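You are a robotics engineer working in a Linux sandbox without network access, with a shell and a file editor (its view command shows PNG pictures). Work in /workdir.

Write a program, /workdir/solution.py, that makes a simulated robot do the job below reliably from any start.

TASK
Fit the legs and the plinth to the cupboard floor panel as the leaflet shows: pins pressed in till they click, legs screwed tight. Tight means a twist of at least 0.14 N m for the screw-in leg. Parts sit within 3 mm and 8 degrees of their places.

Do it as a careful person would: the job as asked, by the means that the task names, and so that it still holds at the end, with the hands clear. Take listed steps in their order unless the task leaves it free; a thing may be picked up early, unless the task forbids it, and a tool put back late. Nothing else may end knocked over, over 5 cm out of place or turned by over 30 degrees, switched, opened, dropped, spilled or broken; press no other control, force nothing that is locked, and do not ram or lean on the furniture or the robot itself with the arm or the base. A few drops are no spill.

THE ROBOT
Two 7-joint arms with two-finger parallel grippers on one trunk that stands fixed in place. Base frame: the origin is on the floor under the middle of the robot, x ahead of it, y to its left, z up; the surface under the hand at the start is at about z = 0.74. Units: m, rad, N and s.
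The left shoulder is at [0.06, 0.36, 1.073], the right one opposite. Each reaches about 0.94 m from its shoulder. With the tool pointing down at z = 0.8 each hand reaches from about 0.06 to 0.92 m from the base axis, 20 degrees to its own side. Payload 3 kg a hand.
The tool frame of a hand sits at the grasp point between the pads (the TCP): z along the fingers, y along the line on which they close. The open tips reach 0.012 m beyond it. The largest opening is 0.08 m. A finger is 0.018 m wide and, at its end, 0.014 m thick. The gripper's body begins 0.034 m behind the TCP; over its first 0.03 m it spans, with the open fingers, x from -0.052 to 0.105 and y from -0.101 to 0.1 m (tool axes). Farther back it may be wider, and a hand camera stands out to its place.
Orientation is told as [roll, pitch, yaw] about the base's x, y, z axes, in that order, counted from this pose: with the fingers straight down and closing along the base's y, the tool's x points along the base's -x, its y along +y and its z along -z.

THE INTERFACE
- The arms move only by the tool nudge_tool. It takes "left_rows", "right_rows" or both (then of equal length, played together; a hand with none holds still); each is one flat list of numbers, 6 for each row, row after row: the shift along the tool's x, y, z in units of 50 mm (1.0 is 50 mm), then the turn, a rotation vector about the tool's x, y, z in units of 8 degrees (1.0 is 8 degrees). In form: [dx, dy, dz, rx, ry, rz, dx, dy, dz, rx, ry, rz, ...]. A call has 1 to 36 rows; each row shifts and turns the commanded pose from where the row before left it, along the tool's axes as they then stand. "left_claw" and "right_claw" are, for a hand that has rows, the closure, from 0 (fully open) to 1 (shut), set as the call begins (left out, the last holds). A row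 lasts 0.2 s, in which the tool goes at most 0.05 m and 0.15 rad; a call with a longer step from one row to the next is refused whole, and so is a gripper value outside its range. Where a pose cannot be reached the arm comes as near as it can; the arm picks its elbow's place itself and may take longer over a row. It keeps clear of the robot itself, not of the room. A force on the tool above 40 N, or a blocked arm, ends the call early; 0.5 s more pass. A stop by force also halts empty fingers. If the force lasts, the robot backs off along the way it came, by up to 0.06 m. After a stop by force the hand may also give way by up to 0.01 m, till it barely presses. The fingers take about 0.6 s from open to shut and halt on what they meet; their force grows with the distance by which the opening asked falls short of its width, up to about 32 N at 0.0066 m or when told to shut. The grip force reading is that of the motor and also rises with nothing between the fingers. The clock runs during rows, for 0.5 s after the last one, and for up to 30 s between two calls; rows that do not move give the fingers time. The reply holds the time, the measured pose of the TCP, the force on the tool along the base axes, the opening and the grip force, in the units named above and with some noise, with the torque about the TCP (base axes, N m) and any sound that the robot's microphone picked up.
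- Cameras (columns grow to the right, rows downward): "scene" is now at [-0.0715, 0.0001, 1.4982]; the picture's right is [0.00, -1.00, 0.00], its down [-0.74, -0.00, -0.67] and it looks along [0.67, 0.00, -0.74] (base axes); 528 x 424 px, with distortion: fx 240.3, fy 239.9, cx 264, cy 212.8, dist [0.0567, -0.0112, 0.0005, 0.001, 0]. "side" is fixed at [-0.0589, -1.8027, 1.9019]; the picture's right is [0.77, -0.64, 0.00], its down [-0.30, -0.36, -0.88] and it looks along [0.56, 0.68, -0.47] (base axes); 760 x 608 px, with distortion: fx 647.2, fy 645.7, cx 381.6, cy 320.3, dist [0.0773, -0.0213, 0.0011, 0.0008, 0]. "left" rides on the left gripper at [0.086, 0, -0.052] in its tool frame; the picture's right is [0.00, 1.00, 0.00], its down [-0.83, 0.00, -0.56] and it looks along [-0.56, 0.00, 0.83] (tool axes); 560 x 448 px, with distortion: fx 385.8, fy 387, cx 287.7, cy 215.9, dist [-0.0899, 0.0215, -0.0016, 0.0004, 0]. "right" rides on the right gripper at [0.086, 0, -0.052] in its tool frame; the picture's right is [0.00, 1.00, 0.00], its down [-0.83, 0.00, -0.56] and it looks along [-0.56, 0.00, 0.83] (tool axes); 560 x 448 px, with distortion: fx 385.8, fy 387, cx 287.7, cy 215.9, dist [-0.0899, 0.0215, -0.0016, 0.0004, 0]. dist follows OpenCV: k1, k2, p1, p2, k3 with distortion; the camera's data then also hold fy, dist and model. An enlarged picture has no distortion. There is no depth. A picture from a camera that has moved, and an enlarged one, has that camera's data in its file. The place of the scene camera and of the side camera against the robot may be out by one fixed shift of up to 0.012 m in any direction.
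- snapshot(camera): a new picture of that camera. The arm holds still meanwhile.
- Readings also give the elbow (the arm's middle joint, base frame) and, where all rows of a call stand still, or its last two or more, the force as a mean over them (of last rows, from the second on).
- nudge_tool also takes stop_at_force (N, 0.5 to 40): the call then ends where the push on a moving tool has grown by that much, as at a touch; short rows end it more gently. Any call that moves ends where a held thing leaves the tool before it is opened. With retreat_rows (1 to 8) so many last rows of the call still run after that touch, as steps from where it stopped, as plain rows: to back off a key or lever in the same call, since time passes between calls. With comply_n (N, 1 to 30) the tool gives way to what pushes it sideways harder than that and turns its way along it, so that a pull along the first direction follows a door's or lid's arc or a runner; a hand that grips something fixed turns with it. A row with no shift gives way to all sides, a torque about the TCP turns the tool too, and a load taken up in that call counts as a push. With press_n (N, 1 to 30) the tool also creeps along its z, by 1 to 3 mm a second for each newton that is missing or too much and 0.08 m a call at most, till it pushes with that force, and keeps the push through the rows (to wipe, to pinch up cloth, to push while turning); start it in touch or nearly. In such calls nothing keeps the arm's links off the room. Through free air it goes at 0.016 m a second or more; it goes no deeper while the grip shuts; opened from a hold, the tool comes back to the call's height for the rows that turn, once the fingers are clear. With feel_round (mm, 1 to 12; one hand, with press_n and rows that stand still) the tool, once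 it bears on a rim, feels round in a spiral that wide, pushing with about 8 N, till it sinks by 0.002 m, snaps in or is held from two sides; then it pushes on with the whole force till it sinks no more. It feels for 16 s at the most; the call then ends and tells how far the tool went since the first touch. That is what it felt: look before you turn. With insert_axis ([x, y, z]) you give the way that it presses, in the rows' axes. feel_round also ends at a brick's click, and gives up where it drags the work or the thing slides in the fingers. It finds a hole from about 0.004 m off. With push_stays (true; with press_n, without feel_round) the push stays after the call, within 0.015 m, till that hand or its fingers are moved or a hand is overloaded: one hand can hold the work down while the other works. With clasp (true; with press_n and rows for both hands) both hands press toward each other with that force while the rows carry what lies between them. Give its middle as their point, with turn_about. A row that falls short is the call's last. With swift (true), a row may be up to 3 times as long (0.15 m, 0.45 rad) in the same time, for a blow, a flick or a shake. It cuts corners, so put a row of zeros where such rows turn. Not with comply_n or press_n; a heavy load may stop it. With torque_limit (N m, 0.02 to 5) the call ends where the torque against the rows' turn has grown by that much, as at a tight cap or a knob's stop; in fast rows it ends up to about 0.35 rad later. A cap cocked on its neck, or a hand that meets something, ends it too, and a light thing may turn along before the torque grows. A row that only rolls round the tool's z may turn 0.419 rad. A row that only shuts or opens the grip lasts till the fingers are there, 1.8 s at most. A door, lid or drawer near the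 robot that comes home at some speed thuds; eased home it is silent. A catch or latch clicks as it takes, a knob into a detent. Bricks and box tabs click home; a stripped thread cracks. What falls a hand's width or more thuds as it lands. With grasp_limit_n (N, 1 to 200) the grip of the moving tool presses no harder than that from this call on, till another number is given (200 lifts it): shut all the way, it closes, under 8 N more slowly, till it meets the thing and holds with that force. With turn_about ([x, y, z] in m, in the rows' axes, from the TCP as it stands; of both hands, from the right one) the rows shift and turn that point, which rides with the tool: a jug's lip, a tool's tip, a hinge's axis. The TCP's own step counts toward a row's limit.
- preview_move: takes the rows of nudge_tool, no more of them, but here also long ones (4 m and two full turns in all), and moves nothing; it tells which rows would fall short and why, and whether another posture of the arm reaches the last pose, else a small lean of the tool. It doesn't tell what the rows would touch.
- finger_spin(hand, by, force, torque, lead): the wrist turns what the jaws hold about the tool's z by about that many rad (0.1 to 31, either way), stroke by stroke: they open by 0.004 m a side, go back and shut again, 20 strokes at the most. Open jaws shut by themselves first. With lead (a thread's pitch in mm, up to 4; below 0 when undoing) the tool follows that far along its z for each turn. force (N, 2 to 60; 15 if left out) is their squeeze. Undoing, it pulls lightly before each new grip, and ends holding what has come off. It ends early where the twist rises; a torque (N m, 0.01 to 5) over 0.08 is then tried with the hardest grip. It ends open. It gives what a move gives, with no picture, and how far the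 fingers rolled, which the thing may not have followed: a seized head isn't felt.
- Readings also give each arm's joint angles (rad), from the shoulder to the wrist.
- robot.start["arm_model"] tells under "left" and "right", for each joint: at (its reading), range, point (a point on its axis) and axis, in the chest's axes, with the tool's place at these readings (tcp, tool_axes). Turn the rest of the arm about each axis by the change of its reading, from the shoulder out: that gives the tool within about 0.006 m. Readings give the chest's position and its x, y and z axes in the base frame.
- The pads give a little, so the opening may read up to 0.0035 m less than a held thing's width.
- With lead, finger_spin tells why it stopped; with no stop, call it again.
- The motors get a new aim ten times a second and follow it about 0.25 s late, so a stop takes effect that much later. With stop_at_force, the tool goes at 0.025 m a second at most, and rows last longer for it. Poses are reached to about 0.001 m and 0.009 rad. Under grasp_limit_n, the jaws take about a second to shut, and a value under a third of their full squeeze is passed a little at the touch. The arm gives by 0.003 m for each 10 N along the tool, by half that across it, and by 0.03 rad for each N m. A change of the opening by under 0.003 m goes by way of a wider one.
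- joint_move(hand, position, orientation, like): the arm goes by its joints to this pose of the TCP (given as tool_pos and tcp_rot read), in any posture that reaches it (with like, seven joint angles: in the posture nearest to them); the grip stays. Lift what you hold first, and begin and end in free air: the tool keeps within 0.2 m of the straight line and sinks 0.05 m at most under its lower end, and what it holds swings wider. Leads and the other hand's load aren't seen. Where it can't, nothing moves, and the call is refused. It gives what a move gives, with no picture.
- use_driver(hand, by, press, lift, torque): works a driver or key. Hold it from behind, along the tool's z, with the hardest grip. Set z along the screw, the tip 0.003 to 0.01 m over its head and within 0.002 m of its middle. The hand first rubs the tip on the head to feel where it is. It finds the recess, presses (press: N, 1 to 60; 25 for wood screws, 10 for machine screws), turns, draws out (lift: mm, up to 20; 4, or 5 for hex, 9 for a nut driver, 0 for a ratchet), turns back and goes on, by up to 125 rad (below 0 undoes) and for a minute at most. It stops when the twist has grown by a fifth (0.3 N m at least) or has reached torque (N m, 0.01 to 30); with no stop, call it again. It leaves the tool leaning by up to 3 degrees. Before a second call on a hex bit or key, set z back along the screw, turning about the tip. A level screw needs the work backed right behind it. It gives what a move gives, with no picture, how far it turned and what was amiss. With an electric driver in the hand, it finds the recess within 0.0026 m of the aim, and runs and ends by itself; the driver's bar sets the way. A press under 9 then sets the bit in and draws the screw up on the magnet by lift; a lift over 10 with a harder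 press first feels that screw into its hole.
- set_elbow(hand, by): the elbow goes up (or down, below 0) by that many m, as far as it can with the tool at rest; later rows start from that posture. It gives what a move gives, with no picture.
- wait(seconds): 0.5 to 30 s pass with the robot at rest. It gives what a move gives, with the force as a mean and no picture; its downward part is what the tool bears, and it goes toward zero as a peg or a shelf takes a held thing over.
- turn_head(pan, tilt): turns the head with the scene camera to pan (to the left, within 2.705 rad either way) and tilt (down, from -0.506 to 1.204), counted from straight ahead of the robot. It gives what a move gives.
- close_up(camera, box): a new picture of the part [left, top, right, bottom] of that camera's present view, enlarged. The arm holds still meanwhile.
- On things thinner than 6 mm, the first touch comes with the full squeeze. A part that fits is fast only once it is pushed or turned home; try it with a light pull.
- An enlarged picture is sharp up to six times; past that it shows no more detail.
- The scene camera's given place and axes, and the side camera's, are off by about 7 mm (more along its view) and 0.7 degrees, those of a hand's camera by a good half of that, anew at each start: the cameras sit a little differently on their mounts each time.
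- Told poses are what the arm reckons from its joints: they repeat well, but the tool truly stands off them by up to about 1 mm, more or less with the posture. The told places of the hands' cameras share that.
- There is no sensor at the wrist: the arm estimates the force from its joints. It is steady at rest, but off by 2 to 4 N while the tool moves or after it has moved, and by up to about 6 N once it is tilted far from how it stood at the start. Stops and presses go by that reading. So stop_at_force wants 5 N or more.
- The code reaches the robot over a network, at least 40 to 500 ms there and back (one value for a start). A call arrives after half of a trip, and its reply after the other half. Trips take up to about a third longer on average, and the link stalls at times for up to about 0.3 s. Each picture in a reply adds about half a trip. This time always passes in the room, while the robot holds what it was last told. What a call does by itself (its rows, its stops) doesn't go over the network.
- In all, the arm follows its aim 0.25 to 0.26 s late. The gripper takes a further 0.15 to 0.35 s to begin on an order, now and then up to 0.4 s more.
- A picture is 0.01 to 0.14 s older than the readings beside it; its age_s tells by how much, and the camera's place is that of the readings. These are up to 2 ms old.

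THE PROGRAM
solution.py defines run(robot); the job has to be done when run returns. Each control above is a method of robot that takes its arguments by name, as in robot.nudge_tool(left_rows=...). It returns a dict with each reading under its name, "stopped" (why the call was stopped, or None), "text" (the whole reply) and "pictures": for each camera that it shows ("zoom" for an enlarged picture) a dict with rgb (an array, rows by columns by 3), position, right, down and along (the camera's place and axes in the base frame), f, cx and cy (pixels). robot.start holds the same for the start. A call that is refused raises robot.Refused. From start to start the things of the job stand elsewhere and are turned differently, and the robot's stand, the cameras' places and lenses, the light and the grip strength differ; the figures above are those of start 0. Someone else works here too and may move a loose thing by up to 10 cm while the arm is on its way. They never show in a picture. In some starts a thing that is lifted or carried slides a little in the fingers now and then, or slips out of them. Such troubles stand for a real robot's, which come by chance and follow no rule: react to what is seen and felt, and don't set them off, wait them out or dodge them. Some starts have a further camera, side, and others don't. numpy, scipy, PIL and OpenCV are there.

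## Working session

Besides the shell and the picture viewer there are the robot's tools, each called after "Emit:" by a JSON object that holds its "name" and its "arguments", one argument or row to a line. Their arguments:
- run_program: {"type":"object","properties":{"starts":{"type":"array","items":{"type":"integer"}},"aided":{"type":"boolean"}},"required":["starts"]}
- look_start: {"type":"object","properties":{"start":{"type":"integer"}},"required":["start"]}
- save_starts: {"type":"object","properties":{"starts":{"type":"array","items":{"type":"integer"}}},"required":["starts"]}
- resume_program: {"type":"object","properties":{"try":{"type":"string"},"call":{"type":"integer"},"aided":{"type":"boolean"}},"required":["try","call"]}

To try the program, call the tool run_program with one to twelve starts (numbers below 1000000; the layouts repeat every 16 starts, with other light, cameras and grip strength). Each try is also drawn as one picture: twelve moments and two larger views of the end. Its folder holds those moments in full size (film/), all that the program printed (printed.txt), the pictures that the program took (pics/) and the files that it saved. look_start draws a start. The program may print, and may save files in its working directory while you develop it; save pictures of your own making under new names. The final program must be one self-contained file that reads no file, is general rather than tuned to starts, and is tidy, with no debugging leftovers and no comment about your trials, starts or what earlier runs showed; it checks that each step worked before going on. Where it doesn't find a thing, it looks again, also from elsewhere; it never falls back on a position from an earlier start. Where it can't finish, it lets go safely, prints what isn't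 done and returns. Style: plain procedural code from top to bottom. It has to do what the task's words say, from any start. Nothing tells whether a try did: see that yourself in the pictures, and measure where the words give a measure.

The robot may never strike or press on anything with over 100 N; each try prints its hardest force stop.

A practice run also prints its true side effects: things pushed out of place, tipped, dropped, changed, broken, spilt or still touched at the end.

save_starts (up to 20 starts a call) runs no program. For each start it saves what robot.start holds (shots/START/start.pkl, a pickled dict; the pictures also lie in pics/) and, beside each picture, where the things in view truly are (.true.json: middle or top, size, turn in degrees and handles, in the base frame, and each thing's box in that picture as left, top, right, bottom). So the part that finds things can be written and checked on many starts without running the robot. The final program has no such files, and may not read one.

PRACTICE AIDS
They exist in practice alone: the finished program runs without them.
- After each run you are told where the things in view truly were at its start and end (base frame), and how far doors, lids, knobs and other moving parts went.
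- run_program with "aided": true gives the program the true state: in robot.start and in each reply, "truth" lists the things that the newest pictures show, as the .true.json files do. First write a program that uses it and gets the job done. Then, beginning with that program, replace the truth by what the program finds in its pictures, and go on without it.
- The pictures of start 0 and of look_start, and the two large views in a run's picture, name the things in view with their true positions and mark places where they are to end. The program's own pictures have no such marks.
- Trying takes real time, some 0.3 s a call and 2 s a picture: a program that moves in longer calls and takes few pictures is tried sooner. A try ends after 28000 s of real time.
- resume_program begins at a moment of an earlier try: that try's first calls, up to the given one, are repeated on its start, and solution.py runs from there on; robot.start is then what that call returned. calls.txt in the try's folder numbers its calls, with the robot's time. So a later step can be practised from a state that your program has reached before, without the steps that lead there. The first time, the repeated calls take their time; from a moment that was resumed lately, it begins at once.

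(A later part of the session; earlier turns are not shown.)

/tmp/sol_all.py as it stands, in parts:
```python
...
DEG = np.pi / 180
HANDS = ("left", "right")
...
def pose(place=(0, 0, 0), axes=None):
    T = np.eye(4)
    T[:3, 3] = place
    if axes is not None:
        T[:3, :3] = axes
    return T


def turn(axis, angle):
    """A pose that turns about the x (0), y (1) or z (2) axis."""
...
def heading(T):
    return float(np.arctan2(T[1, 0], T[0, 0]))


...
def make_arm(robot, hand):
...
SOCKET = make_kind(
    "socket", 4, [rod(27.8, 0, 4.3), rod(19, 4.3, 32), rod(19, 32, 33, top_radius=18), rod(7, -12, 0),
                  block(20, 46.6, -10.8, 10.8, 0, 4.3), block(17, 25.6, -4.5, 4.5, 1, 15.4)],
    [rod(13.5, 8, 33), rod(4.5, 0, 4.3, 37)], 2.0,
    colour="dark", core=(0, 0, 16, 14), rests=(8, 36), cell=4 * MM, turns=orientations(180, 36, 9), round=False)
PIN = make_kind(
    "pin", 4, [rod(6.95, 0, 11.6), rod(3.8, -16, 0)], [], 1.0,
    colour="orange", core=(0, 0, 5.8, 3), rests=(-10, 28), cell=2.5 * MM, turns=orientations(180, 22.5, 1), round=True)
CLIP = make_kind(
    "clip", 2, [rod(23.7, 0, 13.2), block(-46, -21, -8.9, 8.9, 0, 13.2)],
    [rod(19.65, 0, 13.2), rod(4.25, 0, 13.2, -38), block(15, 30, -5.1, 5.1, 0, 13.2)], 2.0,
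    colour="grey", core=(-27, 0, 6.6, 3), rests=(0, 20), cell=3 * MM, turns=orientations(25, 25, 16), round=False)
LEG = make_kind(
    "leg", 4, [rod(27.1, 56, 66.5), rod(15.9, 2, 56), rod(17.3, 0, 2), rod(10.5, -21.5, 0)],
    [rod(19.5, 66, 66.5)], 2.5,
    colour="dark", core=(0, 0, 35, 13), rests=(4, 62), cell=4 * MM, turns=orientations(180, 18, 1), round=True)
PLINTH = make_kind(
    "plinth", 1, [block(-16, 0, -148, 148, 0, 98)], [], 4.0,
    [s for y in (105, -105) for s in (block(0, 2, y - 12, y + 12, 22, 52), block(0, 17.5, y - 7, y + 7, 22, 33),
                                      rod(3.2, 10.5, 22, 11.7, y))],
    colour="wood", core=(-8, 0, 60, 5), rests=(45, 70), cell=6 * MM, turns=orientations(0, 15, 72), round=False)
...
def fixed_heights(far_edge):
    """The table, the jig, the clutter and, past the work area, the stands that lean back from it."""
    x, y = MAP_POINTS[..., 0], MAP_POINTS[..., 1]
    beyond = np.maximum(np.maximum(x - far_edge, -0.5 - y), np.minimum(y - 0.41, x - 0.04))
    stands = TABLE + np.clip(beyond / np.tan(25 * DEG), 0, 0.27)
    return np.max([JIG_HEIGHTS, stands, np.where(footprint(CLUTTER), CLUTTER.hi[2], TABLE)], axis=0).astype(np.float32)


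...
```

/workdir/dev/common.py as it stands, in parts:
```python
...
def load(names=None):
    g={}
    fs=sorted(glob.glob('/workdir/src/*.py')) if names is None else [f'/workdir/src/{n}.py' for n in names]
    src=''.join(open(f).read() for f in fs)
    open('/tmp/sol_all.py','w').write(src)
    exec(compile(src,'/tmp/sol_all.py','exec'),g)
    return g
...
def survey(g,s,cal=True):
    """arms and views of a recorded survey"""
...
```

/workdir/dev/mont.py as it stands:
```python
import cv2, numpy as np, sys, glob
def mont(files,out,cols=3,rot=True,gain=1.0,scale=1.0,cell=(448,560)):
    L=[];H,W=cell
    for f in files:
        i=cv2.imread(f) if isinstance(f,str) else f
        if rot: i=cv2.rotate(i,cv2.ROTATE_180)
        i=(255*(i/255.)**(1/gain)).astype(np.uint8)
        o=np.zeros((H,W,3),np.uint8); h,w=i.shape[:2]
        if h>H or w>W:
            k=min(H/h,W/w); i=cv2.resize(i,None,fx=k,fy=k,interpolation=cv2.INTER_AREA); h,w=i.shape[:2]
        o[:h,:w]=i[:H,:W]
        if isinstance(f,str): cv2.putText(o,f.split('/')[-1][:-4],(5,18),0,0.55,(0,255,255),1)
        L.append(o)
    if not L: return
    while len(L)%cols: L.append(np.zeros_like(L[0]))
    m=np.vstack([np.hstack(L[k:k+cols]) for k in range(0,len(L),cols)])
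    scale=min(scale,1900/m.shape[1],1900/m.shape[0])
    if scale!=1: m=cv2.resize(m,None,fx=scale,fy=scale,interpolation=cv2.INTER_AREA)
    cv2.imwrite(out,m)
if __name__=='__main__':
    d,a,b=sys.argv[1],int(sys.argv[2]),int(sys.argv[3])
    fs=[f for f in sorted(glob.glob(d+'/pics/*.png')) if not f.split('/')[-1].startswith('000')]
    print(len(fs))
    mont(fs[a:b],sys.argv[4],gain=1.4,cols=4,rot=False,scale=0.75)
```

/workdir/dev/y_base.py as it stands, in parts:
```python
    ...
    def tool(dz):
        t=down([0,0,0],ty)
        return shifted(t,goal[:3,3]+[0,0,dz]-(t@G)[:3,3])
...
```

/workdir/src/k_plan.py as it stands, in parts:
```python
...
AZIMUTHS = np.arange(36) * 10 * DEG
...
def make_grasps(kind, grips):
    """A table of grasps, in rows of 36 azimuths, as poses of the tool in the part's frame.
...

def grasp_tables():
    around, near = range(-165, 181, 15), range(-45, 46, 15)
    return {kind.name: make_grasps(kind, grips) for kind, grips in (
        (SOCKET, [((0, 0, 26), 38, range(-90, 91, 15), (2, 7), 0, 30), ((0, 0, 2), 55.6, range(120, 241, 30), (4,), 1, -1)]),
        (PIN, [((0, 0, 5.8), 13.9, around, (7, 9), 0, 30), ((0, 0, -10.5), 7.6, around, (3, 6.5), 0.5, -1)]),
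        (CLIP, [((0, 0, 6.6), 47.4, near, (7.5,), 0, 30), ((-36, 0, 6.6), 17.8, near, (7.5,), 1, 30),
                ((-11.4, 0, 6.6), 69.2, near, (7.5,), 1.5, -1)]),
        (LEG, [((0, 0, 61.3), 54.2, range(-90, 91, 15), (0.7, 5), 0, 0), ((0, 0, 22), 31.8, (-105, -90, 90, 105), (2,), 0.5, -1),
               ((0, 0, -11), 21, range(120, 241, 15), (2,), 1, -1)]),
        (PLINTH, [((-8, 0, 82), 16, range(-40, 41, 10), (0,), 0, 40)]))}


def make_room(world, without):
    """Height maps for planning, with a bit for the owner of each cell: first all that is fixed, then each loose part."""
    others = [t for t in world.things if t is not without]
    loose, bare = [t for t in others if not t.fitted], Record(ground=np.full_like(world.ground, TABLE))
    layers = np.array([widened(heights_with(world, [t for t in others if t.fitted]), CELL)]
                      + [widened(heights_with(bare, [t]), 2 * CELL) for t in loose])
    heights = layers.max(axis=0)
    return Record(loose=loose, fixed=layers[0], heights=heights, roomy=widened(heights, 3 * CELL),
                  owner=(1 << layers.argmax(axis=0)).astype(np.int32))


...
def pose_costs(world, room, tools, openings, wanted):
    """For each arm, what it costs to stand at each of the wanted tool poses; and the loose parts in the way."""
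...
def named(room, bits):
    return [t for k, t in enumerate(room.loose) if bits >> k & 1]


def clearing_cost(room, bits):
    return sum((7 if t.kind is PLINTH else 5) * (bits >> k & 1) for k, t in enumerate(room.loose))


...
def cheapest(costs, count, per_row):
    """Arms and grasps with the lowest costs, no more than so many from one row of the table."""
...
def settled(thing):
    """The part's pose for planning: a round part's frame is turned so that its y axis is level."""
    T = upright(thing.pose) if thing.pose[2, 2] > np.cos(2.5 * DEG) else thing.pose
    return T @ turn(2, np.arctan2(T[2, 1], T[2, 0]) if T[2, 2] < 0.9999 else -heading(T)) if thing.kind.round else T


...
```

```bash
cd /workdir/dev; export OMP_NUM_THREADS=1 OPENBLAS_NUM_THREADS=1
python - <<'E'
p='/workdir/src/k_plan.py';s=open(p).read()
s=s.replace("[((0, 0, 5.8), 13.9, around, (7, 9), 0, 30), ((0, 0, -10.5), 7.6, around, (3, 6.5), 0.5, -1)]","[((0, 0, 8), 13.9, around, (5.5, 8, 10), 0, 30), ((0, 0, -10.5), 7.6, around, (6.5, 8.5), 0.5, -1)]")
s=s.replace("((-8, 0, 82), 16, range(-40, 41, 10), (0,), 0, 40)","((-8, 0, 89), 16, range(-40, 41, 10), (0,), 0, 40)")
open(p,'w').write(s)
E
cat > dbg_plan.py <<'E'
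from common import *
g=load();globals().update(g)
K={k.name:k for k in (SOCKET,PIN,CLIP,LEG,PLINTH)}
GR=grasp_tables()
def mk(s):
    d=pickle.load(open(glob.glob(f'/workdir/runs/01[12]_start{s}/survey.pkl')[0],'rb'))
    arms=[make_arm(Record(start=d['start']),h) for h in HANDS];c=pickle.load(open('cals2.pkl','rb'))[s]
    for a in arms: vars(a).update(c[a.hand])
    th,edge=pickle.load(open(f'w/things{s}.pkl','rb'))
    return Record(arms=arms,ground=fixed_heights(edge),grasps=GR,things=[Record(kind=K[n],pose=T,fitted=False,moves=0,doubts=0) for n,T,gr in th])
def gname(G,n):
    T=G.tool[n];return 'w%d tilt%d az%d z%.1f'%(G.width[n]*1000,np.round(np.arctan2(*(-(turn(2,-AZIMUTHS[n%36])@T)[[0,2],2]))/DEG),n%36*10,T[2,3]*1000)
if __name__=='__main__':
  print({k:(len(v.cost),int((v.cost<9).sum())) for k,v in GR.items()})
  for s in map(int,sys.argv[2:]):
    world=mk(s)
    for t in world.things:
        if t.kind.name!=sys.argv[1] or (t.kind is PIN and t.pose[2,2]>0.9): continue
        G=GR[t.kind.name];room=make_room(world,t);start=settled(t)
        picks,in_way=pose_costs(world,room,start@G.approach,G.opening,G.cost<np.inf)
        picks=picks+G.cost+clearing_cost(room,in_way)
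        print(s,t.kind.name,np.round(t.pose[:3,3]*1000),np.round(t.pose[:3,2],2),round(heading(t.pose)/DEG),np.isfinite(picks).sum(axis=1))
        for k,n in cheapest(picks,4,1): print('     ','LR'[k],gname(G,n),round(picks[k,n],1),[b.kind.name for b in named(room,in_way[n])])
E
python dbg_plan.py pin 16 19 20 21 28 29 31; python dbg_plan.py clip 19 25 28 29;python dbg_plan.py plinth 17 21 28
```

```text
{'socket': (1116, 820), 'pin': (3024, 3024), 'clip': (756, 162), 'leg': (1080, 1080), 'plinth': (900, 50)}
16 pin [ 123. -138.  -11.] [ 1.    0.02 -0.02] 94 [2 8]
      R w13 tilt90 az0 z8.0 8.5 ['plinth']
      R w13 tilt-90 az180 z8.0 8.5 ['plinth']
      R w13 tilt-90 az180 z8.0 9.0 ['plinth']
      R w13 tilt90 az0 z8.0 9.0 ['plinth']
20 pin [ 103. -176.  -11.] [-0.09 -1.    0.  ] -5 [0 0]
21 pin [ 190. -205.  -10.] [-0.99 -0.12  0.01] -79 [0 9]
      R w13 tilt90 az0 z8.0 1.1 []
      R w13 tilt75 az0 z10.1 1.4 []
      R w13 tilt-75 az180 z10.1 1.4 []
      R w13 tilt90 az350 z8.0 1.5 []
28 pin [ -99. -176.  -11.] [-0.2  -0.98 -0.05] -15 [0 0]
29 pin [121.  -5. -10.] [ 0.99  0.17 -0.02] 106 [ 9 11]
      R w13 tilt90 az0 z8.0 8.6 ['plinth']
      R w13 tilt-90 az180 z8.0 8.6 ['plinth']
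      R w13 tilt-90 az180 z8.0 9.1 ['plinth']
      R w13 tilt90 az0 z8.0 9.1 ['plinth']
31 pin [122. -91. -11.] [0.98 0.18 0.  ] 100 [0 0]
{'socket': (1116, 820), 'pin': (3024, 3024), 'clip': (756, 162), 'leg': (1080, 1080), 'plinth': (900, 50)}
19 clip [111. 242. -17.] [0. 0. 1.] -139 [21  0]
      L w47 tilt0 az20 z14.1 0.0 []
      L w17 tilt0 az0 z14.1 1.0 []
      L w69 tilt0 az90 z14.1 1.8 []
19 clip [222. 214. -17.] [0. 0. 1.] -90 [0 0]
25 clip [109. 235. -17.] [ 0. -0.  1.] 151 [17  0]
      L w47 tilt0 az150 z14.1 0.3 []
      L w69 tilt0 az90 z14.1 1.8 []
      L w17 tilt0 az180 z14.1 9.3 ['plinth']
25 clip [217. 143. -18.] [-0.01  0.    1.  ] 105 [0 0]
28 clip [ 86. 227. -17.] [ 0. -0.  1.] 177 [20  0]
      L w47 tilt0 az0 z14.1 0.0 []
      L w69 tilt0 az270 z14.1 1.8 []
      L w17 tilt0 az0 z14.1 9.0 ['plinth']
28 clip [247. 197. -17.] [0.   0.01 1.  ] -28 [0 0]
29 clip [238. 253. -17.] [0.01 0.   1.  ] 97 [14  0]
      L w47 tilt0 az320 z14.1 0.7 []
29 clip [258.  90. -18.] [-0.   -0.01  1.  ] -74 [0 0]
{'socket': (1116, 820), 'pin': (3024, 3024), 'clip': (756, 162), 'leg': (1080, 1080), 'plinth': (900, 50)}
17 plinth [155.   0. -18.] [-0.  0.  1.] 0 [12 17]
      R w16 tilt-10 az90 z89.0 0.9 []
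      R w16 tilt20 az270 z89.0 1.2 []
      R w16 tilt30 az270 z89.0 1.3 []
      L w16 tilt30 az90 z89.0 1.4 []
21 plinth [220.  22. -18.] [-0.  0.  1.] -170 [4 0]
      L w16 tilt30 az270 z89.0 3.3 []
      L w16 tilt-10 az90 z89.0 3.8 []
      L w16 tilt30 az270 z89.0 4.2 []
      L w16 tilt20 az270 z89.0 4.7 []
28 plinth [155.   0. -18.] [-0.  0.  1.] 0 [10  3]
      L w16 tilt20 az90 z89.0 2.8 []
      L w16 tilt30 az90 z89.0 2.9 []
      L w16 tilt-10 az270 z89.0 2.9 []
      L w16 tilt10 az90 z89.0 2.9 []
```

```bash
cd /workdir/dev; export OMP_NUM_THREADS=1 OPENBLAS_NUM_THREADS=1
python - <<'E'
p='/workdir/src/k_plan.py';s=open(p).read()
i=s.index('def grasp_tables');j=s.index('def make_room')
s=s[:i]+'''def grasp_tables():
    around, near, across = range(-165, 181, 15), range(-45, 46, 15), (-105, -90, -75, 75, 90, 105)
    return {kind.name: make_grasps(kind, grips) for kind, grips in (
        (SOCKET, [((0, 0, 26), 38, range(-90, 91, 15), (2, 7), 0, 30),
                  ((0, 0, 2), 55.6, range(120, 241, 30), (4,), 1, -1)]),
        (PIN, [((0, 0, 8), 13.9, around, (5.5, 8, 10), 0, 30), ((0, 0, -11), 7.6, around, (6.5, 8.5), 0.3, -1)]
         + [((0, 0, z), 13.9, across, (7, 9), 0.5, -1) for z in (3, -1, -4)]),
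        (CLIP, [((0, 0, 6.6), 47.4, near, (7.5, 10, 12.5), 0, 30), ((-36, 0, 6.6), 17.8, near, (7.5, 10, 12.5), 1, 30),
                ((-11.4, 0, 6.6), 69.2, near, (7.5, 10, 12.5), 1.5, -1)]),
        (LEG, [((0, 0, 61.3), 54.2, range(-90, 91, 15), (0.7, 5), 0, 0), ((0, 0, 22), 31.8, across, (2,), 0.5, -1),
               ((0, 0, -11), 21, range(120, 241, 15), (2,), 1, -1)]),
        (PLINTH, [((-8, 0, 89), 16, range(-40, 41, 10), (0,), 0, 40)]))}


'''+s[j:]
open(p,'w').write(s)
E
(timeout 550 python t_plan.py -g 16 17 18 19 20 21 22 23 > /tmp/o1 2>&1 &) ; timeout 550 python t_plan.py 24 25 26 27 28 29 30 31 > /tmp/o2 2>&1; sleep 15; cat /tmp/o1 /tmp/o2
```

```text
tables 7.9 {'socket': (1116, 820), 'pin': (4464, 4464), 'clip': (2268, 502), 'leg': (1152, 1152), 'plinth': (900, 50)} 2123 466
16 21s pin(244,33 t2)L c3.0 lean14 mis14 w13; pin(-125,-360 t2)R c3.3 lean15 mis14 w13; pin(181,-179 t0)R c4.3 lean30 mis29 w13; STUCK pin
17 24s socket(196,221 t0)L c10.2 lean0 mis0 w38 PARK(80,309,-5 t0); leg(40,-166 t1)R c3.7 lean0 mis0 w54 PARK(-180,-20,3 t0); pin(65,-103 t25)R c5.2 lean5 mis29 w13 PARK(60,-40,16 t0); pin(195,-222 t1)R c2.9 lean0 mis0 w13; plinth(154,0 t0)L c5.5 lean19 mis19 w16 PARK(-80,280,-2 t0); pin(204,17 t1)L c4.7 lean29 mis29 w13
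18 18s pin(-178,-153 t1)L c4.9 lean29 mis29 w13; plinth(154,0 t0)L c3.9 lean0 mis0 w16 PARK(-80,280,-2 t0)
19 24s leg(-154,-138 t0)L c4.5 lean0 mis0 w54 PARK(-140,240,19 t0); pin(-171,-80 t0)R c2.6 lean15 mis14 w13; plinth(154,0 t0)R c9.1 lean10 mis10 w16 PARK(-60,-360,-17 t0); pin(203,-107 t2)R c3.2 lean14 mis14 w13; STUCK pin; clip(222,213 t0)L c4.2 lean14 mis14 w47
20 26s pin(-152,-365 t3)R c3.5 lean13 mis14 w13; pin(-189,-194 t1)R c3.8 lean14 mis14 w13; plinth(155,0 t0)R c4.6 lean0 mis0 w16 PARK(-80,240,-2 t0); pin(214,61 t1)R c3.3 lean15 mis14 w13; pin(102,-175 t90)R c11.1 lean0 mis89 w7 HAND
21 24s leg(-69,-167 t40)R c4.6 lean40 mis0 w54 PARK(-180,20,3 t0); pin(12,-191 t1)R c2.7 lean0 mis0 w13; STUCK pin; plinth(219,21 t0)L c3.9 lean30 mis29 w16
22 24s leg(-45,-169 t75)R c5.7 lean14 mis90 w31 HAND PARK(-40,260,19 t0); pin(152,-182 t1)R c4.4 lean14 mis14 w13; plinth(154,0 t0)L c4.8 lean0 mis0 w16 PARK(-180,280,-17 t0); pin(224,-84 t1)L c2.8 lean15 mis14 w13
23 20s pin(224,-50 t4)R c2.7 lean4 mis0 w13; pin(-113,-361 t1)R c6.1 lean14 mis14 w13 PARK(-60,-360,-1 t0); pin(-60,-360 t0)R c4.2 lean29 mis29 w13
24 19s pin(38,-159 t1)R c6.0 lean0 mis0 w13 PARK(80,-220,13 t0); pin(80,-220 t0)R c4.2 lean29 mis29 w13; clip(206,277 t1)L c3.2 lean0 mis0 w47 PARK(174,269,-17 t0)
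25 27s leg(-150,-147 t0)R c3.7 lean0 mis0 w54 PARK(-80,-360,3 t0); leg(-76,-167 t75)L c6.8 lean15 mis59 w54 PARK(20,320,19 t0); pin(-196,-265 t2)R c3.0 lean14 mis14 w13; pin(166,-215 t1)R c3.0 lean15 mis14 w13; plinth(154,0 t0)L c3.7 lean0 mis0 w16 PARK(-180,60,-17 t0)
26 20s leg(56,-169 t1)R c3.7 lean0 mis0 w54 PARK(-160,-360,3 t0); pin(104,-345 t1)R c2.6 lean0 mis0 w13; pin(-22,-363 t2)R c4.2 lean14 mis14 w13; plinth(154,0 t0)R c5.6 lean10 mis10 w16 PARK(-180,60,-17 t0); pin(255,-68 t1)R c5.2 lean30 mis29 w13
27 18s clip(98,183 t0)L c2.8 lean14 mis14 w47
28 32s pin(159,-260 t1)R c3.3 lean15 mis14 w13; STUCK pin; STUCK clip; leg(-131,-304 t1)R c3.1 lean0 mis0 w54 PARK(-140,-360,3 t0); leg(-140,-360 t0)R c7.0 lean0 mis0 w54 PARK(-140,-360,3 t0); leg(-140,-360 t0)R c11.0 lean0 mis0 w54 PARK(-140,-360,3 t0); leg(-140,-360 t0)R c15.0 lean0 mis0 w54 PARK(-140,-360,3 t0); leg(-140,-360 t0)R c19.0 lean0 mis0 w54 PARK(-140,-360,3 t0); leg(-140,-360 t0)R c23.0 lean0 mis0 w54 PARK(-140,-360,3 t0); leg(-140,-360 t0)R c27.0 lean0 mis0 w54 PARK(-140,-360,3 t0); leg(-140,-360 t0)R c31.0 lean0 mis0 w54 PARK(-140,-360,3 t0); leg(-140,-360 t0)R c35.0 lean0 mis0 w54 PARK(-140,-360,3 t0); plinth(154,0 t0)L c3.2 lean21 mis19 w16
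29 26s pin(-188,-155 t0)R c3.0 lean14 mis14 w13; plinth(154,0 t0)R c4.6 lean0 mis0 w16 PARK(-40,240,-2 t0); STUCK pin; clip(258,90 t0)L c8.4 lean29 mis29 w47 PARK(150,185,-17 t0); leg(-54,-171 t1)R c4.2 lean0 mis0 w54 PARK(160,-200,3 t0)
30 21s pin(-150,-90 t2)L c3.0 lean0 mis0 w13; leg(-138,-170 t0)R c3.6 lean0 mis0 w54 PARK(-180,-20,3 t0); pin(-70,-163 t2)L c3.8 lean14 mis14 w13; plinth(154,0 t0)L c4.9 lean0 mis0 w16 PARK(-180,260,-17 t0); pin(209,-80 t1)R c4.4 lean30 mis29 w13
31 18s socket(-134,173 t3)R c2.9 lean13 mis14 w38; STUCK pin
```

```bash
cd /workdir; ls; wc -l src/*.py dev/*.py; cat src/a_head.py src/b_shape.py src/c_arm.py
```

```text
dev
pics
runs
shots
solution.py
src
start0
v
    82 src/a_head.py
   137 src/b_shape.py
   139 src/c_arm.py
    96 src/d_edge.py
    87 src/e_parts.py
    74 src/f_view.py
   243 src/g_find.py
    63 src/h_room.py
    92 src/i_move.py
   275 src/k_plan.py
    38 dev/base0.py
    23 dev/cal0.py
    82 dev/common.py
    23 dev/dbg_plan.py
    13 dev/lay.py
    19 dev/m_col.py
    17 dev/m_hand.py
    29 dev/m_leaf.py
    29 dev/m_plinth.py
    24 dev/m_plinth2.py
    13 dev/m_racks.py
    88 dev/meas.py
    42 dev/meas2.py
    24 dev/mont.py
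    21 dev/ortho.py
     5 dev/showlog.py
     5 dev/showsurvey.py
    32 dev/survey.py
    20 dev/survey2.py
    19 dev/t_cal.py
    22 dev/t_cal2.py
    23 dev/t_det.py
     7 dev/t_ik.py
     9 dev/t_mask.py
    25 dev/t_plan.py
    14 dev/t_views.py
    77 dev/x1.py
    18 dev/x2.py
    43 dev/x3.py
    57 dev/x_base.py
    28 dev/y1.py
    96 dev/y_base.py
  2273 total
"""Fit sockets, pins, ring clips, legs and the plinth to the cupboard floor panel, in the leaflet's order."""
from types import SimpleNamespace as Record

import cv2
import numpy as np
from scipy import ndimage
from scipy.spatial import ConvexHull
from scipy.spatial.transform import Rotation

MM = 0.001
DEG = np.pi / 180
HANDS = ("left", "right")
UP = np.array([0.0, 0.0, 1.0])


# ---------------------------------------------------------------- poses (4 x 4 matrices)

def pose(place=(0, 0, 0), axes=None):
    T = np.eye(4)
    T[:3, 3] = place
    if axes is not None:
        T[:3, :3] = axes
    return T


def turn(axis, angle):
    """A pose that turns about the x (0), y (1) or z (2) axis."""
    T = np.eye(4)
    i, j = (axis + 1) % 3, (axis + 2) % 3
    T[i, i] = T[j, j] = np.cos(angle)
    T[j, i] = np.sin(angle)
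    T[i, j] = -T[j, i]
    return T


def step_pose(d):
    """The pose of a small step: three shifts and a rotation vector."""
    return pose(d[:3], cv2.Rodrigues(np.array(d[3:6], float))[0])


def pose_step(T):
    return np.r_[T[:3, 3], Rotation.from_matrix(T[:3, :3]).as_rotvec()]


def inverse(T):
    return pose(-T[:3, 3] @ T[:3, :3], T[:3, :3].T)


def carry(T, points):
    return np.asarray(points) @ T[:3, :3].T + T[:3, 3]


def shifted(T, by):
    return pose(T[:3, 3] + by, T[:3, :3])


def unit(v):
    return v / np.maximum(np.linalg.norm(v, axis=-1, keepdims=True), 1e-12)


def angle_between(a, b):
    return float(np.arccos(np.clip(unit(a) @ unit(b), -1, 1)))


def wrapped(angle):
    return (angle + np.pi) % (2 * np.pi) - np.pi


def heading(T):
    return float(np.arctan2(T[1, 0], T[0, 0]))


def swung(T, axis, to):
    """The pose turned by the shortest way so that a direction (in its own axes) points as asked."""
    now = T[:3, :3] @ axis
    return pose(T[:3, 3], step_pose(np.r_[0, 0, 0, unit(np.cross(now, to)) * angle_between(now, to)])[:3, :3] @ T[:3, :3])


def upright(T):
    return swung(T, UP, UP)


# ---------------------------------------------------------------- shapes, built of rods and blocks (given in mm)

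def rod(radius, z0, z1, x=0.0, y=0.0, top_radius=None):
    r1 = radius if top_radius is None else top_radius
    r = max(radius, r1)
    return Record(round=True, r0=radius * MM, r1=r1 * MM, axis=np.array([x, y]) * MM,
                  lo=np.array([x - r, y - r, z0]) * MM, hi=np.array([x + r, y + r, z1]) * MM)


def block(x0, x1, y0, y1, z0, z1):
    return Record(round=False, lo=np.array([x0, y0, z0]) * MM, hi=np.array([x1, y1, z1]) * MM)


def solid_gap(s, p):
    """How far the points lie outside one rod or block (below 0: inside), never overrated."""
    if not s.round:
        return np.maximum(s.lo - p, p - s.hi).max(axis=-1)
    z = p[..., 2]
    radius = s.r0 + (s.r1 - s.r0) * np.clip((z - s.lo[2]) / (s.hi[2] - s.lo[2]), 0, 1)
    aside = np.hypot(p[..., 0] - s.axis[0], p[..., 1] - s.axis[1]) - radius
    return np.maximum(aside, np.maximum(s.lo[2] - z, z - s.hi[2]))


def shape_gap(shape, p):
    gap = np.min([solid_gap(s, p) for s in shape.solids], axis=0)
    for c in shape.cuts:
        gap = np.maximum(gap, -solid_gap(c, p))
    return gap


def spread(a, b, spacing):
    n = max(int(round((b - a) / spacing)), 1)
    return a + (np.arange(n) + 0.5) * (b - a) / n


def solid_edges(s, spacing):
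    """Points on the edges of one rod or block, and the edges' directions."""
    points, ways = [], []
    if s.round:
        for r, z in ((s.r0, s.lo[2]), (s.r1, s.hi[2])):
            a = spread(0, 2 * np.pi, min(spacing / r, 0.3))
            points.append(np.c_[s.axis[0] + r * np.cos(a), s.axis[1] + r * np.sin(a), 0 * a + z])
            ways.append(np.c_[-np.sin(a), np.cos(a), 0 * a])
    else:
        for k in range(3):
            along = spread(s.lo[k], s.hi[k], spacing)
            for u in (s.lo, s.hi):
                for v in (s.lo, s.hi):
                    p = np.zeros((len(along), 3))
                    p[:, k], p[:, (k + 1) % 3], p[:, (k + 2) % 3] = along, u[(k + 1) % 3], v[(k + 2) % 3]
                    points.append(p)
                    ways.append(np.tile(np.eye(3)[k], (len(along), 1)))
    return np.vstack(points), np.vstack(ways)


def solid_skin(s, spacing):
    """Points all over the surface of one rod or block."""
    ticks = [np.linspace(a, b, int(np.ceil((b - a) / spacing)) + 1) for a, b in zip(s.lo, s.hi)]
    if s.round:
        rings = [(s.r0 + (s.r1 - s.r0) * (z - s.lo[2]) / (s.hi[2] - s.lo[2]), z) for z in ticks[2]]
        rings += [(r, z) for rim, z in (rings[0], rings[-1]) for r in np.arange(spacing / 3, rim, spacing)]
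        circles = [(r, z, spread(0, 2 * np.pi, spacing / r)) for r, z in rings]
        return np.vstack([np.c_[s.axis[0] + r * np.cos(a), s.axis[1] + r * np.sin(a), 0 * a + z]
                          for r, z, a in circles])
    faces = [[t[[0, -1]] if i == k else t for i, t in enumerate(ticks)] for k in range(3)]
    return np.vstack([np.stack(np.meshgrid(*face), -1).reshape(-1, 3) for face in faces])


def make_shape(solids, cuts=(), edge_spacing=2.0, skin_spacing=1.5):
    """A shape with its true edges (creases of the whole body) and a cloud of surface points."""
    through = [Record(**{**vars(c), "lo": c.lo - 0.2 * MM * UP, "hi": c.hi + 0.2 * MM * UP}) for c in cuts]
    shape = Record(solids=list(solids), cuts=through, spacing=edge_spacing * MM)
    every = list(solids) + list(cuts)
    points, ways = (np.vstack(a) for a in zip(*[solid_edges(s, shape.spacing) for s in every]))
    across = unit(np.cross(ways, [0.37, 0.55, 0.75]))
    a = spread(0, 2 * np.pi, np.pi / 16)[:, None, None]
    ring = points + 0.25 * MM * (np.cos(a) * across + np.sin(a) * np.cross(ways, across))
    filled = (shape_gap(shape, ring) < 0).mean(axis=0)
    crease = (abs(filled - 0.5) > 0.08) & (filled > 0.1) & (filled < 0.9)
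    shape.edges, shape.ways, shape.convex = points[crease], ways[crease], filled[crease] < 0.5
    skin = np.vstack([solid_skin(s, skin_spacing * MM) for s in every])
    shape.skin = skin[abs(shape_gap(shape, skin)) < 0.05 * MM]
    shape.lo, shape.hi = shape.skin.min(axis=0), shape.skin.max(axis=0)
    shape.middle = (shape.lo + shape.hi) / 2
    shape.radius = np.linalg.norm(shape.skin - shape.middle, axis=1).max()
    return shape


def ray_span(s, start, way):
    """Where rays enter and leave one rod or block."""
    way = np.where(abs(way) < 1e-9, 1e-9, way)
    a, b = (s.lo - start) / way, (s.hi - start) / way
    enter, leave = np.minimum(a, b).max(axis=1), np.maximum(a, b).min(axis=1)
    if s.round:
        off, flat = start[:, :2] - s.axis, way[:, :2]
        square, mixed = (flat ** 2).sum(axis=1), (off * flat).sum(axis=1)
        root = np.sqrt(np.maximum(mixed ** 2 - square * ((off ** 2).sum(axis=1) - min(s.r0, s.r1) ** 2), 0))
        enter, leave = np.maximum(enter, (-mixed - root) / square), np.minimum(leave, (root - mixed) / square)
    return enter, leave


def hidden_by(shape, points, eye, least=0.6 * MM):
    """Which points the shape hides from the eye; all in the shape's frame."""
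    reach = np.linalg.norm(eye - points, axis=1)
    way = (eye - points) / reach[:, None]
    cuts = [ray_span(c, points, way) for c in shape.cuts]
    hidden = np.zeros(len(points), bool)
    for s in shape.solids:
        enter, leave = ray_span(s, points, way)
        enter, leave = np.maximum(enter, 0), np.minimum(leave, reach)
        through = leave - enter
        for a, b in cuts:
            through -= np.maximum(np.minimum(leave, b) - np.maximum(enter, a), 0)
        hidden |= through > least
    return hidden


def visible_edges(shape, eye):
    """The creases and the rods' outlines that an eye sees: points and directions, in the shape's frame."""
    points, ways = [shape.edges], [shape.ways]
    for s in shape.solids:
        if s.round and s.hi[2] - s.lo[2] > 3 * MM:
            off, slope = eye[:2] - s.axis, (s.r1 - s.r0) / (s.hi[2] - s.lo[2])
            cosine = (s.r0 + slope * (eye[2] - s.lo[2])) / max(np.hypot(*off), 1e-9)
            if abs(cosine) < 0.95:
                z = spread(s.lo[2], s.hi[2], shape.spacing / 2)
                r = s.r0 + slope * (z - s.lo[2])
                for a in np.arctan2(off[1], off[0]) + np.array([-1, 1]) * np.arccos(cosine):
                    p = np.c_[s.axis[0] + r * np.cos(a), s.axis[1] + r * np.sin(a), z]
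                    p = p[abs(shape_gap(shape, p)) < 0.05 * MM]
                    points.append(p)
                    ways.append(np.tile(unit(np.array([slope * np.cos(a), slope * np.sin(a), 1])), (len(p), 1)))
    points, ways = np.vstack(points), np.vstack(ways)
    seen = ~hidden_by(shape, points, eye) & (abs((unit(eye - points) * ways).sum(axis=1)) < 0.95)
    return points[seen], ways[seen]


# ---------------------------------------------------------------- the arms: reach, paths and calls

DOWNWARD = turn(1, np.pi)


def told_tool(reply, hand):
    axes = Rotation.from_euler("xyz", reply[hand + "_tcp_rot"]).as_matrix() @ DOWNWARD[:3, :3]
    return pose(reply[hand + "_tool_pos"], axes)


def told_camera(picture):
    u, _, vt = np.linalg.svd(np.c_[picture["right"], picture["down"], picture["along"]])
    return pose(picture["position"], u @ vt)


def make_arm(robot, hand):
    start, model = robot.start, robot.start["arm_model"][hand]
    chest = pose(start["chest position"], np.array(start["chest axes"]).T)
    tool = told_tool(start, hand)
    return Record(robot=robot, hand=hand, tool=tool, aim=tool, joints=np.array(start[hand + "_joint angles"]),
                  opening=start[hand + "_opening"], force=np.zeros(3), held=None,
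                  lens=inverse(tool) @ told_camera(start["pictures"][hand]), picture=start["pictures"][hand],
                  mount=np.eye(4), bench=np.eye(4), white=np.zeros(3),
                  at=np.array(model["at"]), limits=np.array(model["range"]),
                  points=carry(chest, model["point"]), axes=unit(np.array(model["axis"]) @ chest[:3, :3].T),
                  tool_at=chest @ pose(model["tcp"], np.array(model["tool_axes"]).T))


def forward(arm, joints):
    """For many sets of joint angles: the tool's poses, and each joint's place and axis."""
    n = len(joints)
    R, p = np.tile(np.eye(3), (n, 1, 1)), np.zeros((n, 3))
    places, axes = np.zeros((n, 7, 3)), np.zeros((n, 7, 3))
    for i in range(7):
        places[:, i], axes[:, i] = R @ arm.points[i] + p, R @ arm.axes[i]
        K = np.cross(np.eye(3), arm.axes[i])
        angle = (joints[:, i] - arm.at[i])[:, None, None]
        R = R @ (np.eye(3) + np.sin(angle) * K + (1 - np.cos(angle)) * (K @ K))
        p = places[:, i] - R @ arm.points[i]
    tools = np.tile(np.eye(4), (n, 1, 1))
    tools[:, :3, :3], tools[:, :3, 3] = R @ arm.tool_at[:3, :3], R @ arm.tool_at[:3, 3] + p
    return tools, places, axes


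def lean_and_yaw(tools):
    """Split orientations into a yaw of the downward tool and the lean (a rotation vector) that follows it."""
    z = tools[..., :3, 2]
    lean = unit(np.cross(-UP, z)) * np.arccos(np.clip(-z[..., 2:], -1, 1))
    x = Rotation.from_rotvec(-lean).apply(np.array(tools[..., :3, 0]))
    return lean, np.arctan2(-x[..., 1], -x[..., 0])


def bearing(arm, tools):
    """The direction from the shoulder to the wrist."""
    wrist = tools[..., :3, 3] - 0.2 * tools[..., :3, 2] - arm.points[0]
    return np.arctan2(wrist[..., 1], wrist[..., 0])


def solve_joints(arm, tools):
    """Joint angles (elbow up) for many tool poses, and how easy each is: below 0 it is out of reach."""
    low, high = arm.limits.T
    swing = bearing(arm, tools) - bearing(arm, arm.tool_at)
    roll = lean_and_yaw(tools)[1] - lean_and_yaw(arm.tool_at)[1] - swing
    joints = np.tile(arm.at, (len(tools), 1))
    joints[:, 0] += np.sign(arm.axes[0, 2]) * swing
    middle = (low[6] + high[6]) / 2
    joints[:, 6] = middle + wrapped(joints[:, 6] + np.sign(arm.axes[6, 2]) * roll - middle)
    give = np.array([1, 1, 0.25, 1, 1, 1, 1])
    for _ in range(22):
        now, places, axes = forward(arm, joints)
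        error = np.c_[tools[:, :3, 3] - now[:, :3, 3],
                      0.3 * Rotation.from_matrix(tools[:, :3, :3] @ now[:, :3, :3].transpose(0, 2, 1)).as_rotvec()]
        J = np.concatenate([np.cross(axes, now[:, None, :3, 3] - places), 0.3 * axes], axis=2) * give[:, None]
        change = give * (J @ np.linalg.solve(J.transpose(0, 2, 1) @ J + 2e-4 * np.eye(6), error[..., None]))[..., 0]
        joints = joints + change / np.maximum(abs(change).max(axis=1, keepdims=True) / 0.4, 1)
        joints[:, 3] = np.clip(joints[:, 3], 0.55, high[3] + 0.2)
    ease = np.minimum(joints - low, high - joints).min(axis=1) - 0.12
    ease = np.minimum(ease, joints[:, 3] - 0.72)
    return joints, np.where(np.linalg.norm(error, axis=1) < 1 * MM, ease, -1.0)


def reach_path(arm, stops, step=0.045):
    """Tool poses from the present aim through the stops, resting at each and rolling as the wrist's range allows."""
    tools = np.array([arm.aim] + list(stops))
    leans, yaws = lean_and_yaw(tools)
    rolls = np.r_[arm.joints[6], solve_joints(arm, tools[1:])[0][:, 6]] * np.sign(arm.axes[6, 2])
    path = []
    for i in range(len(stops)):
        yaw = wrapped(yaws[i + 1] - yaws[i])
        if abs(yaw) > 0.5:
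            expected = rolls[i + 1] - rolls[i] + bearing(arm, tools[i + 1]) - bearing(arm, tools[i])
            yaw = expected + wrapped(yaw - expected)
        shift, lean = tools[i + 1, :3, 3] - tools[i, :3, 3], leans[i + 1] - leans[i]
        count = int(max(np.linalg.norm(shift) / step, (abs(yaw) + np.linalg.norm(lean)) / 0.14)) + 1
        for s in np.arange(1, count + 1) / count:
            path.append(step_pose(np.r_[tools[i, :3, 3] + s * shift, leans[i] + s * lean])
                        @ turn(2, yaws[i] + s * yaw) @ DOWNWARD)
        if i + 1 < len(stops) and count > 1:
            path.append(path[-1])
    return path


def as_rows(start, path):
    steps = [pose_step(inverse(a) @ b) for a, b in zip([start] + path, path)]
    return [float(x) for d in steps for x in np.r_[d[:3] / 0.05, d[3:] / (8 * DEG)]]


def take_readings(arm, reply):
    arm.tool, arm.joints = told_tool(reply, arm.hand), np.array(reply[arm.hand + "_joint angles"])
    arm.opening, arm.force = reply[arm.hand + "_opening"], np.array(reply[arm.hand + "_wrist_force"])
    return reply


def pose_gap(a, b):
    """The distance and the angle between two poses."""
    d = pose_step(inverse(a) @ b)
    return np.linalg.norm(d[:3]), np.linalg.norm(d[3:])


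def follow(arm, path, claw=None, **options):
    """Send the tool along a path (told base frame) and keep track of the pose that the robot is left aiming at."""
    if claw is not None:
        options[arm.hand + "_claw"] = float(np.clip(claw, 0, 1))
    for k in range(0, len(path), 36):
        part = path[k:k + 36]
        reply = take_readings(arm, arm.robot.nudge_tool(**{arm.hand + "_rows": as_rows(arm.aim, part)}, **options))
        if "now the measured one" in reply["text"] or "out of reach" in reply["text"]:
            arm.aim = arm.tool
        elif reply["stopped"]:
            way = unit(part[-1][:3, 3] - arm.aim[:3, 3])
            nearest = min([arm.aim] + part, key=lambda T: pose_gap(T, arm.tool)[0])
            arm.aim = shifted(nearest, way * (way @ (arm.tool[:3, 3] - nearest[:3, 3])))
        else:
            arm.aim = part[-1]
            continue
        break
    return reply
```

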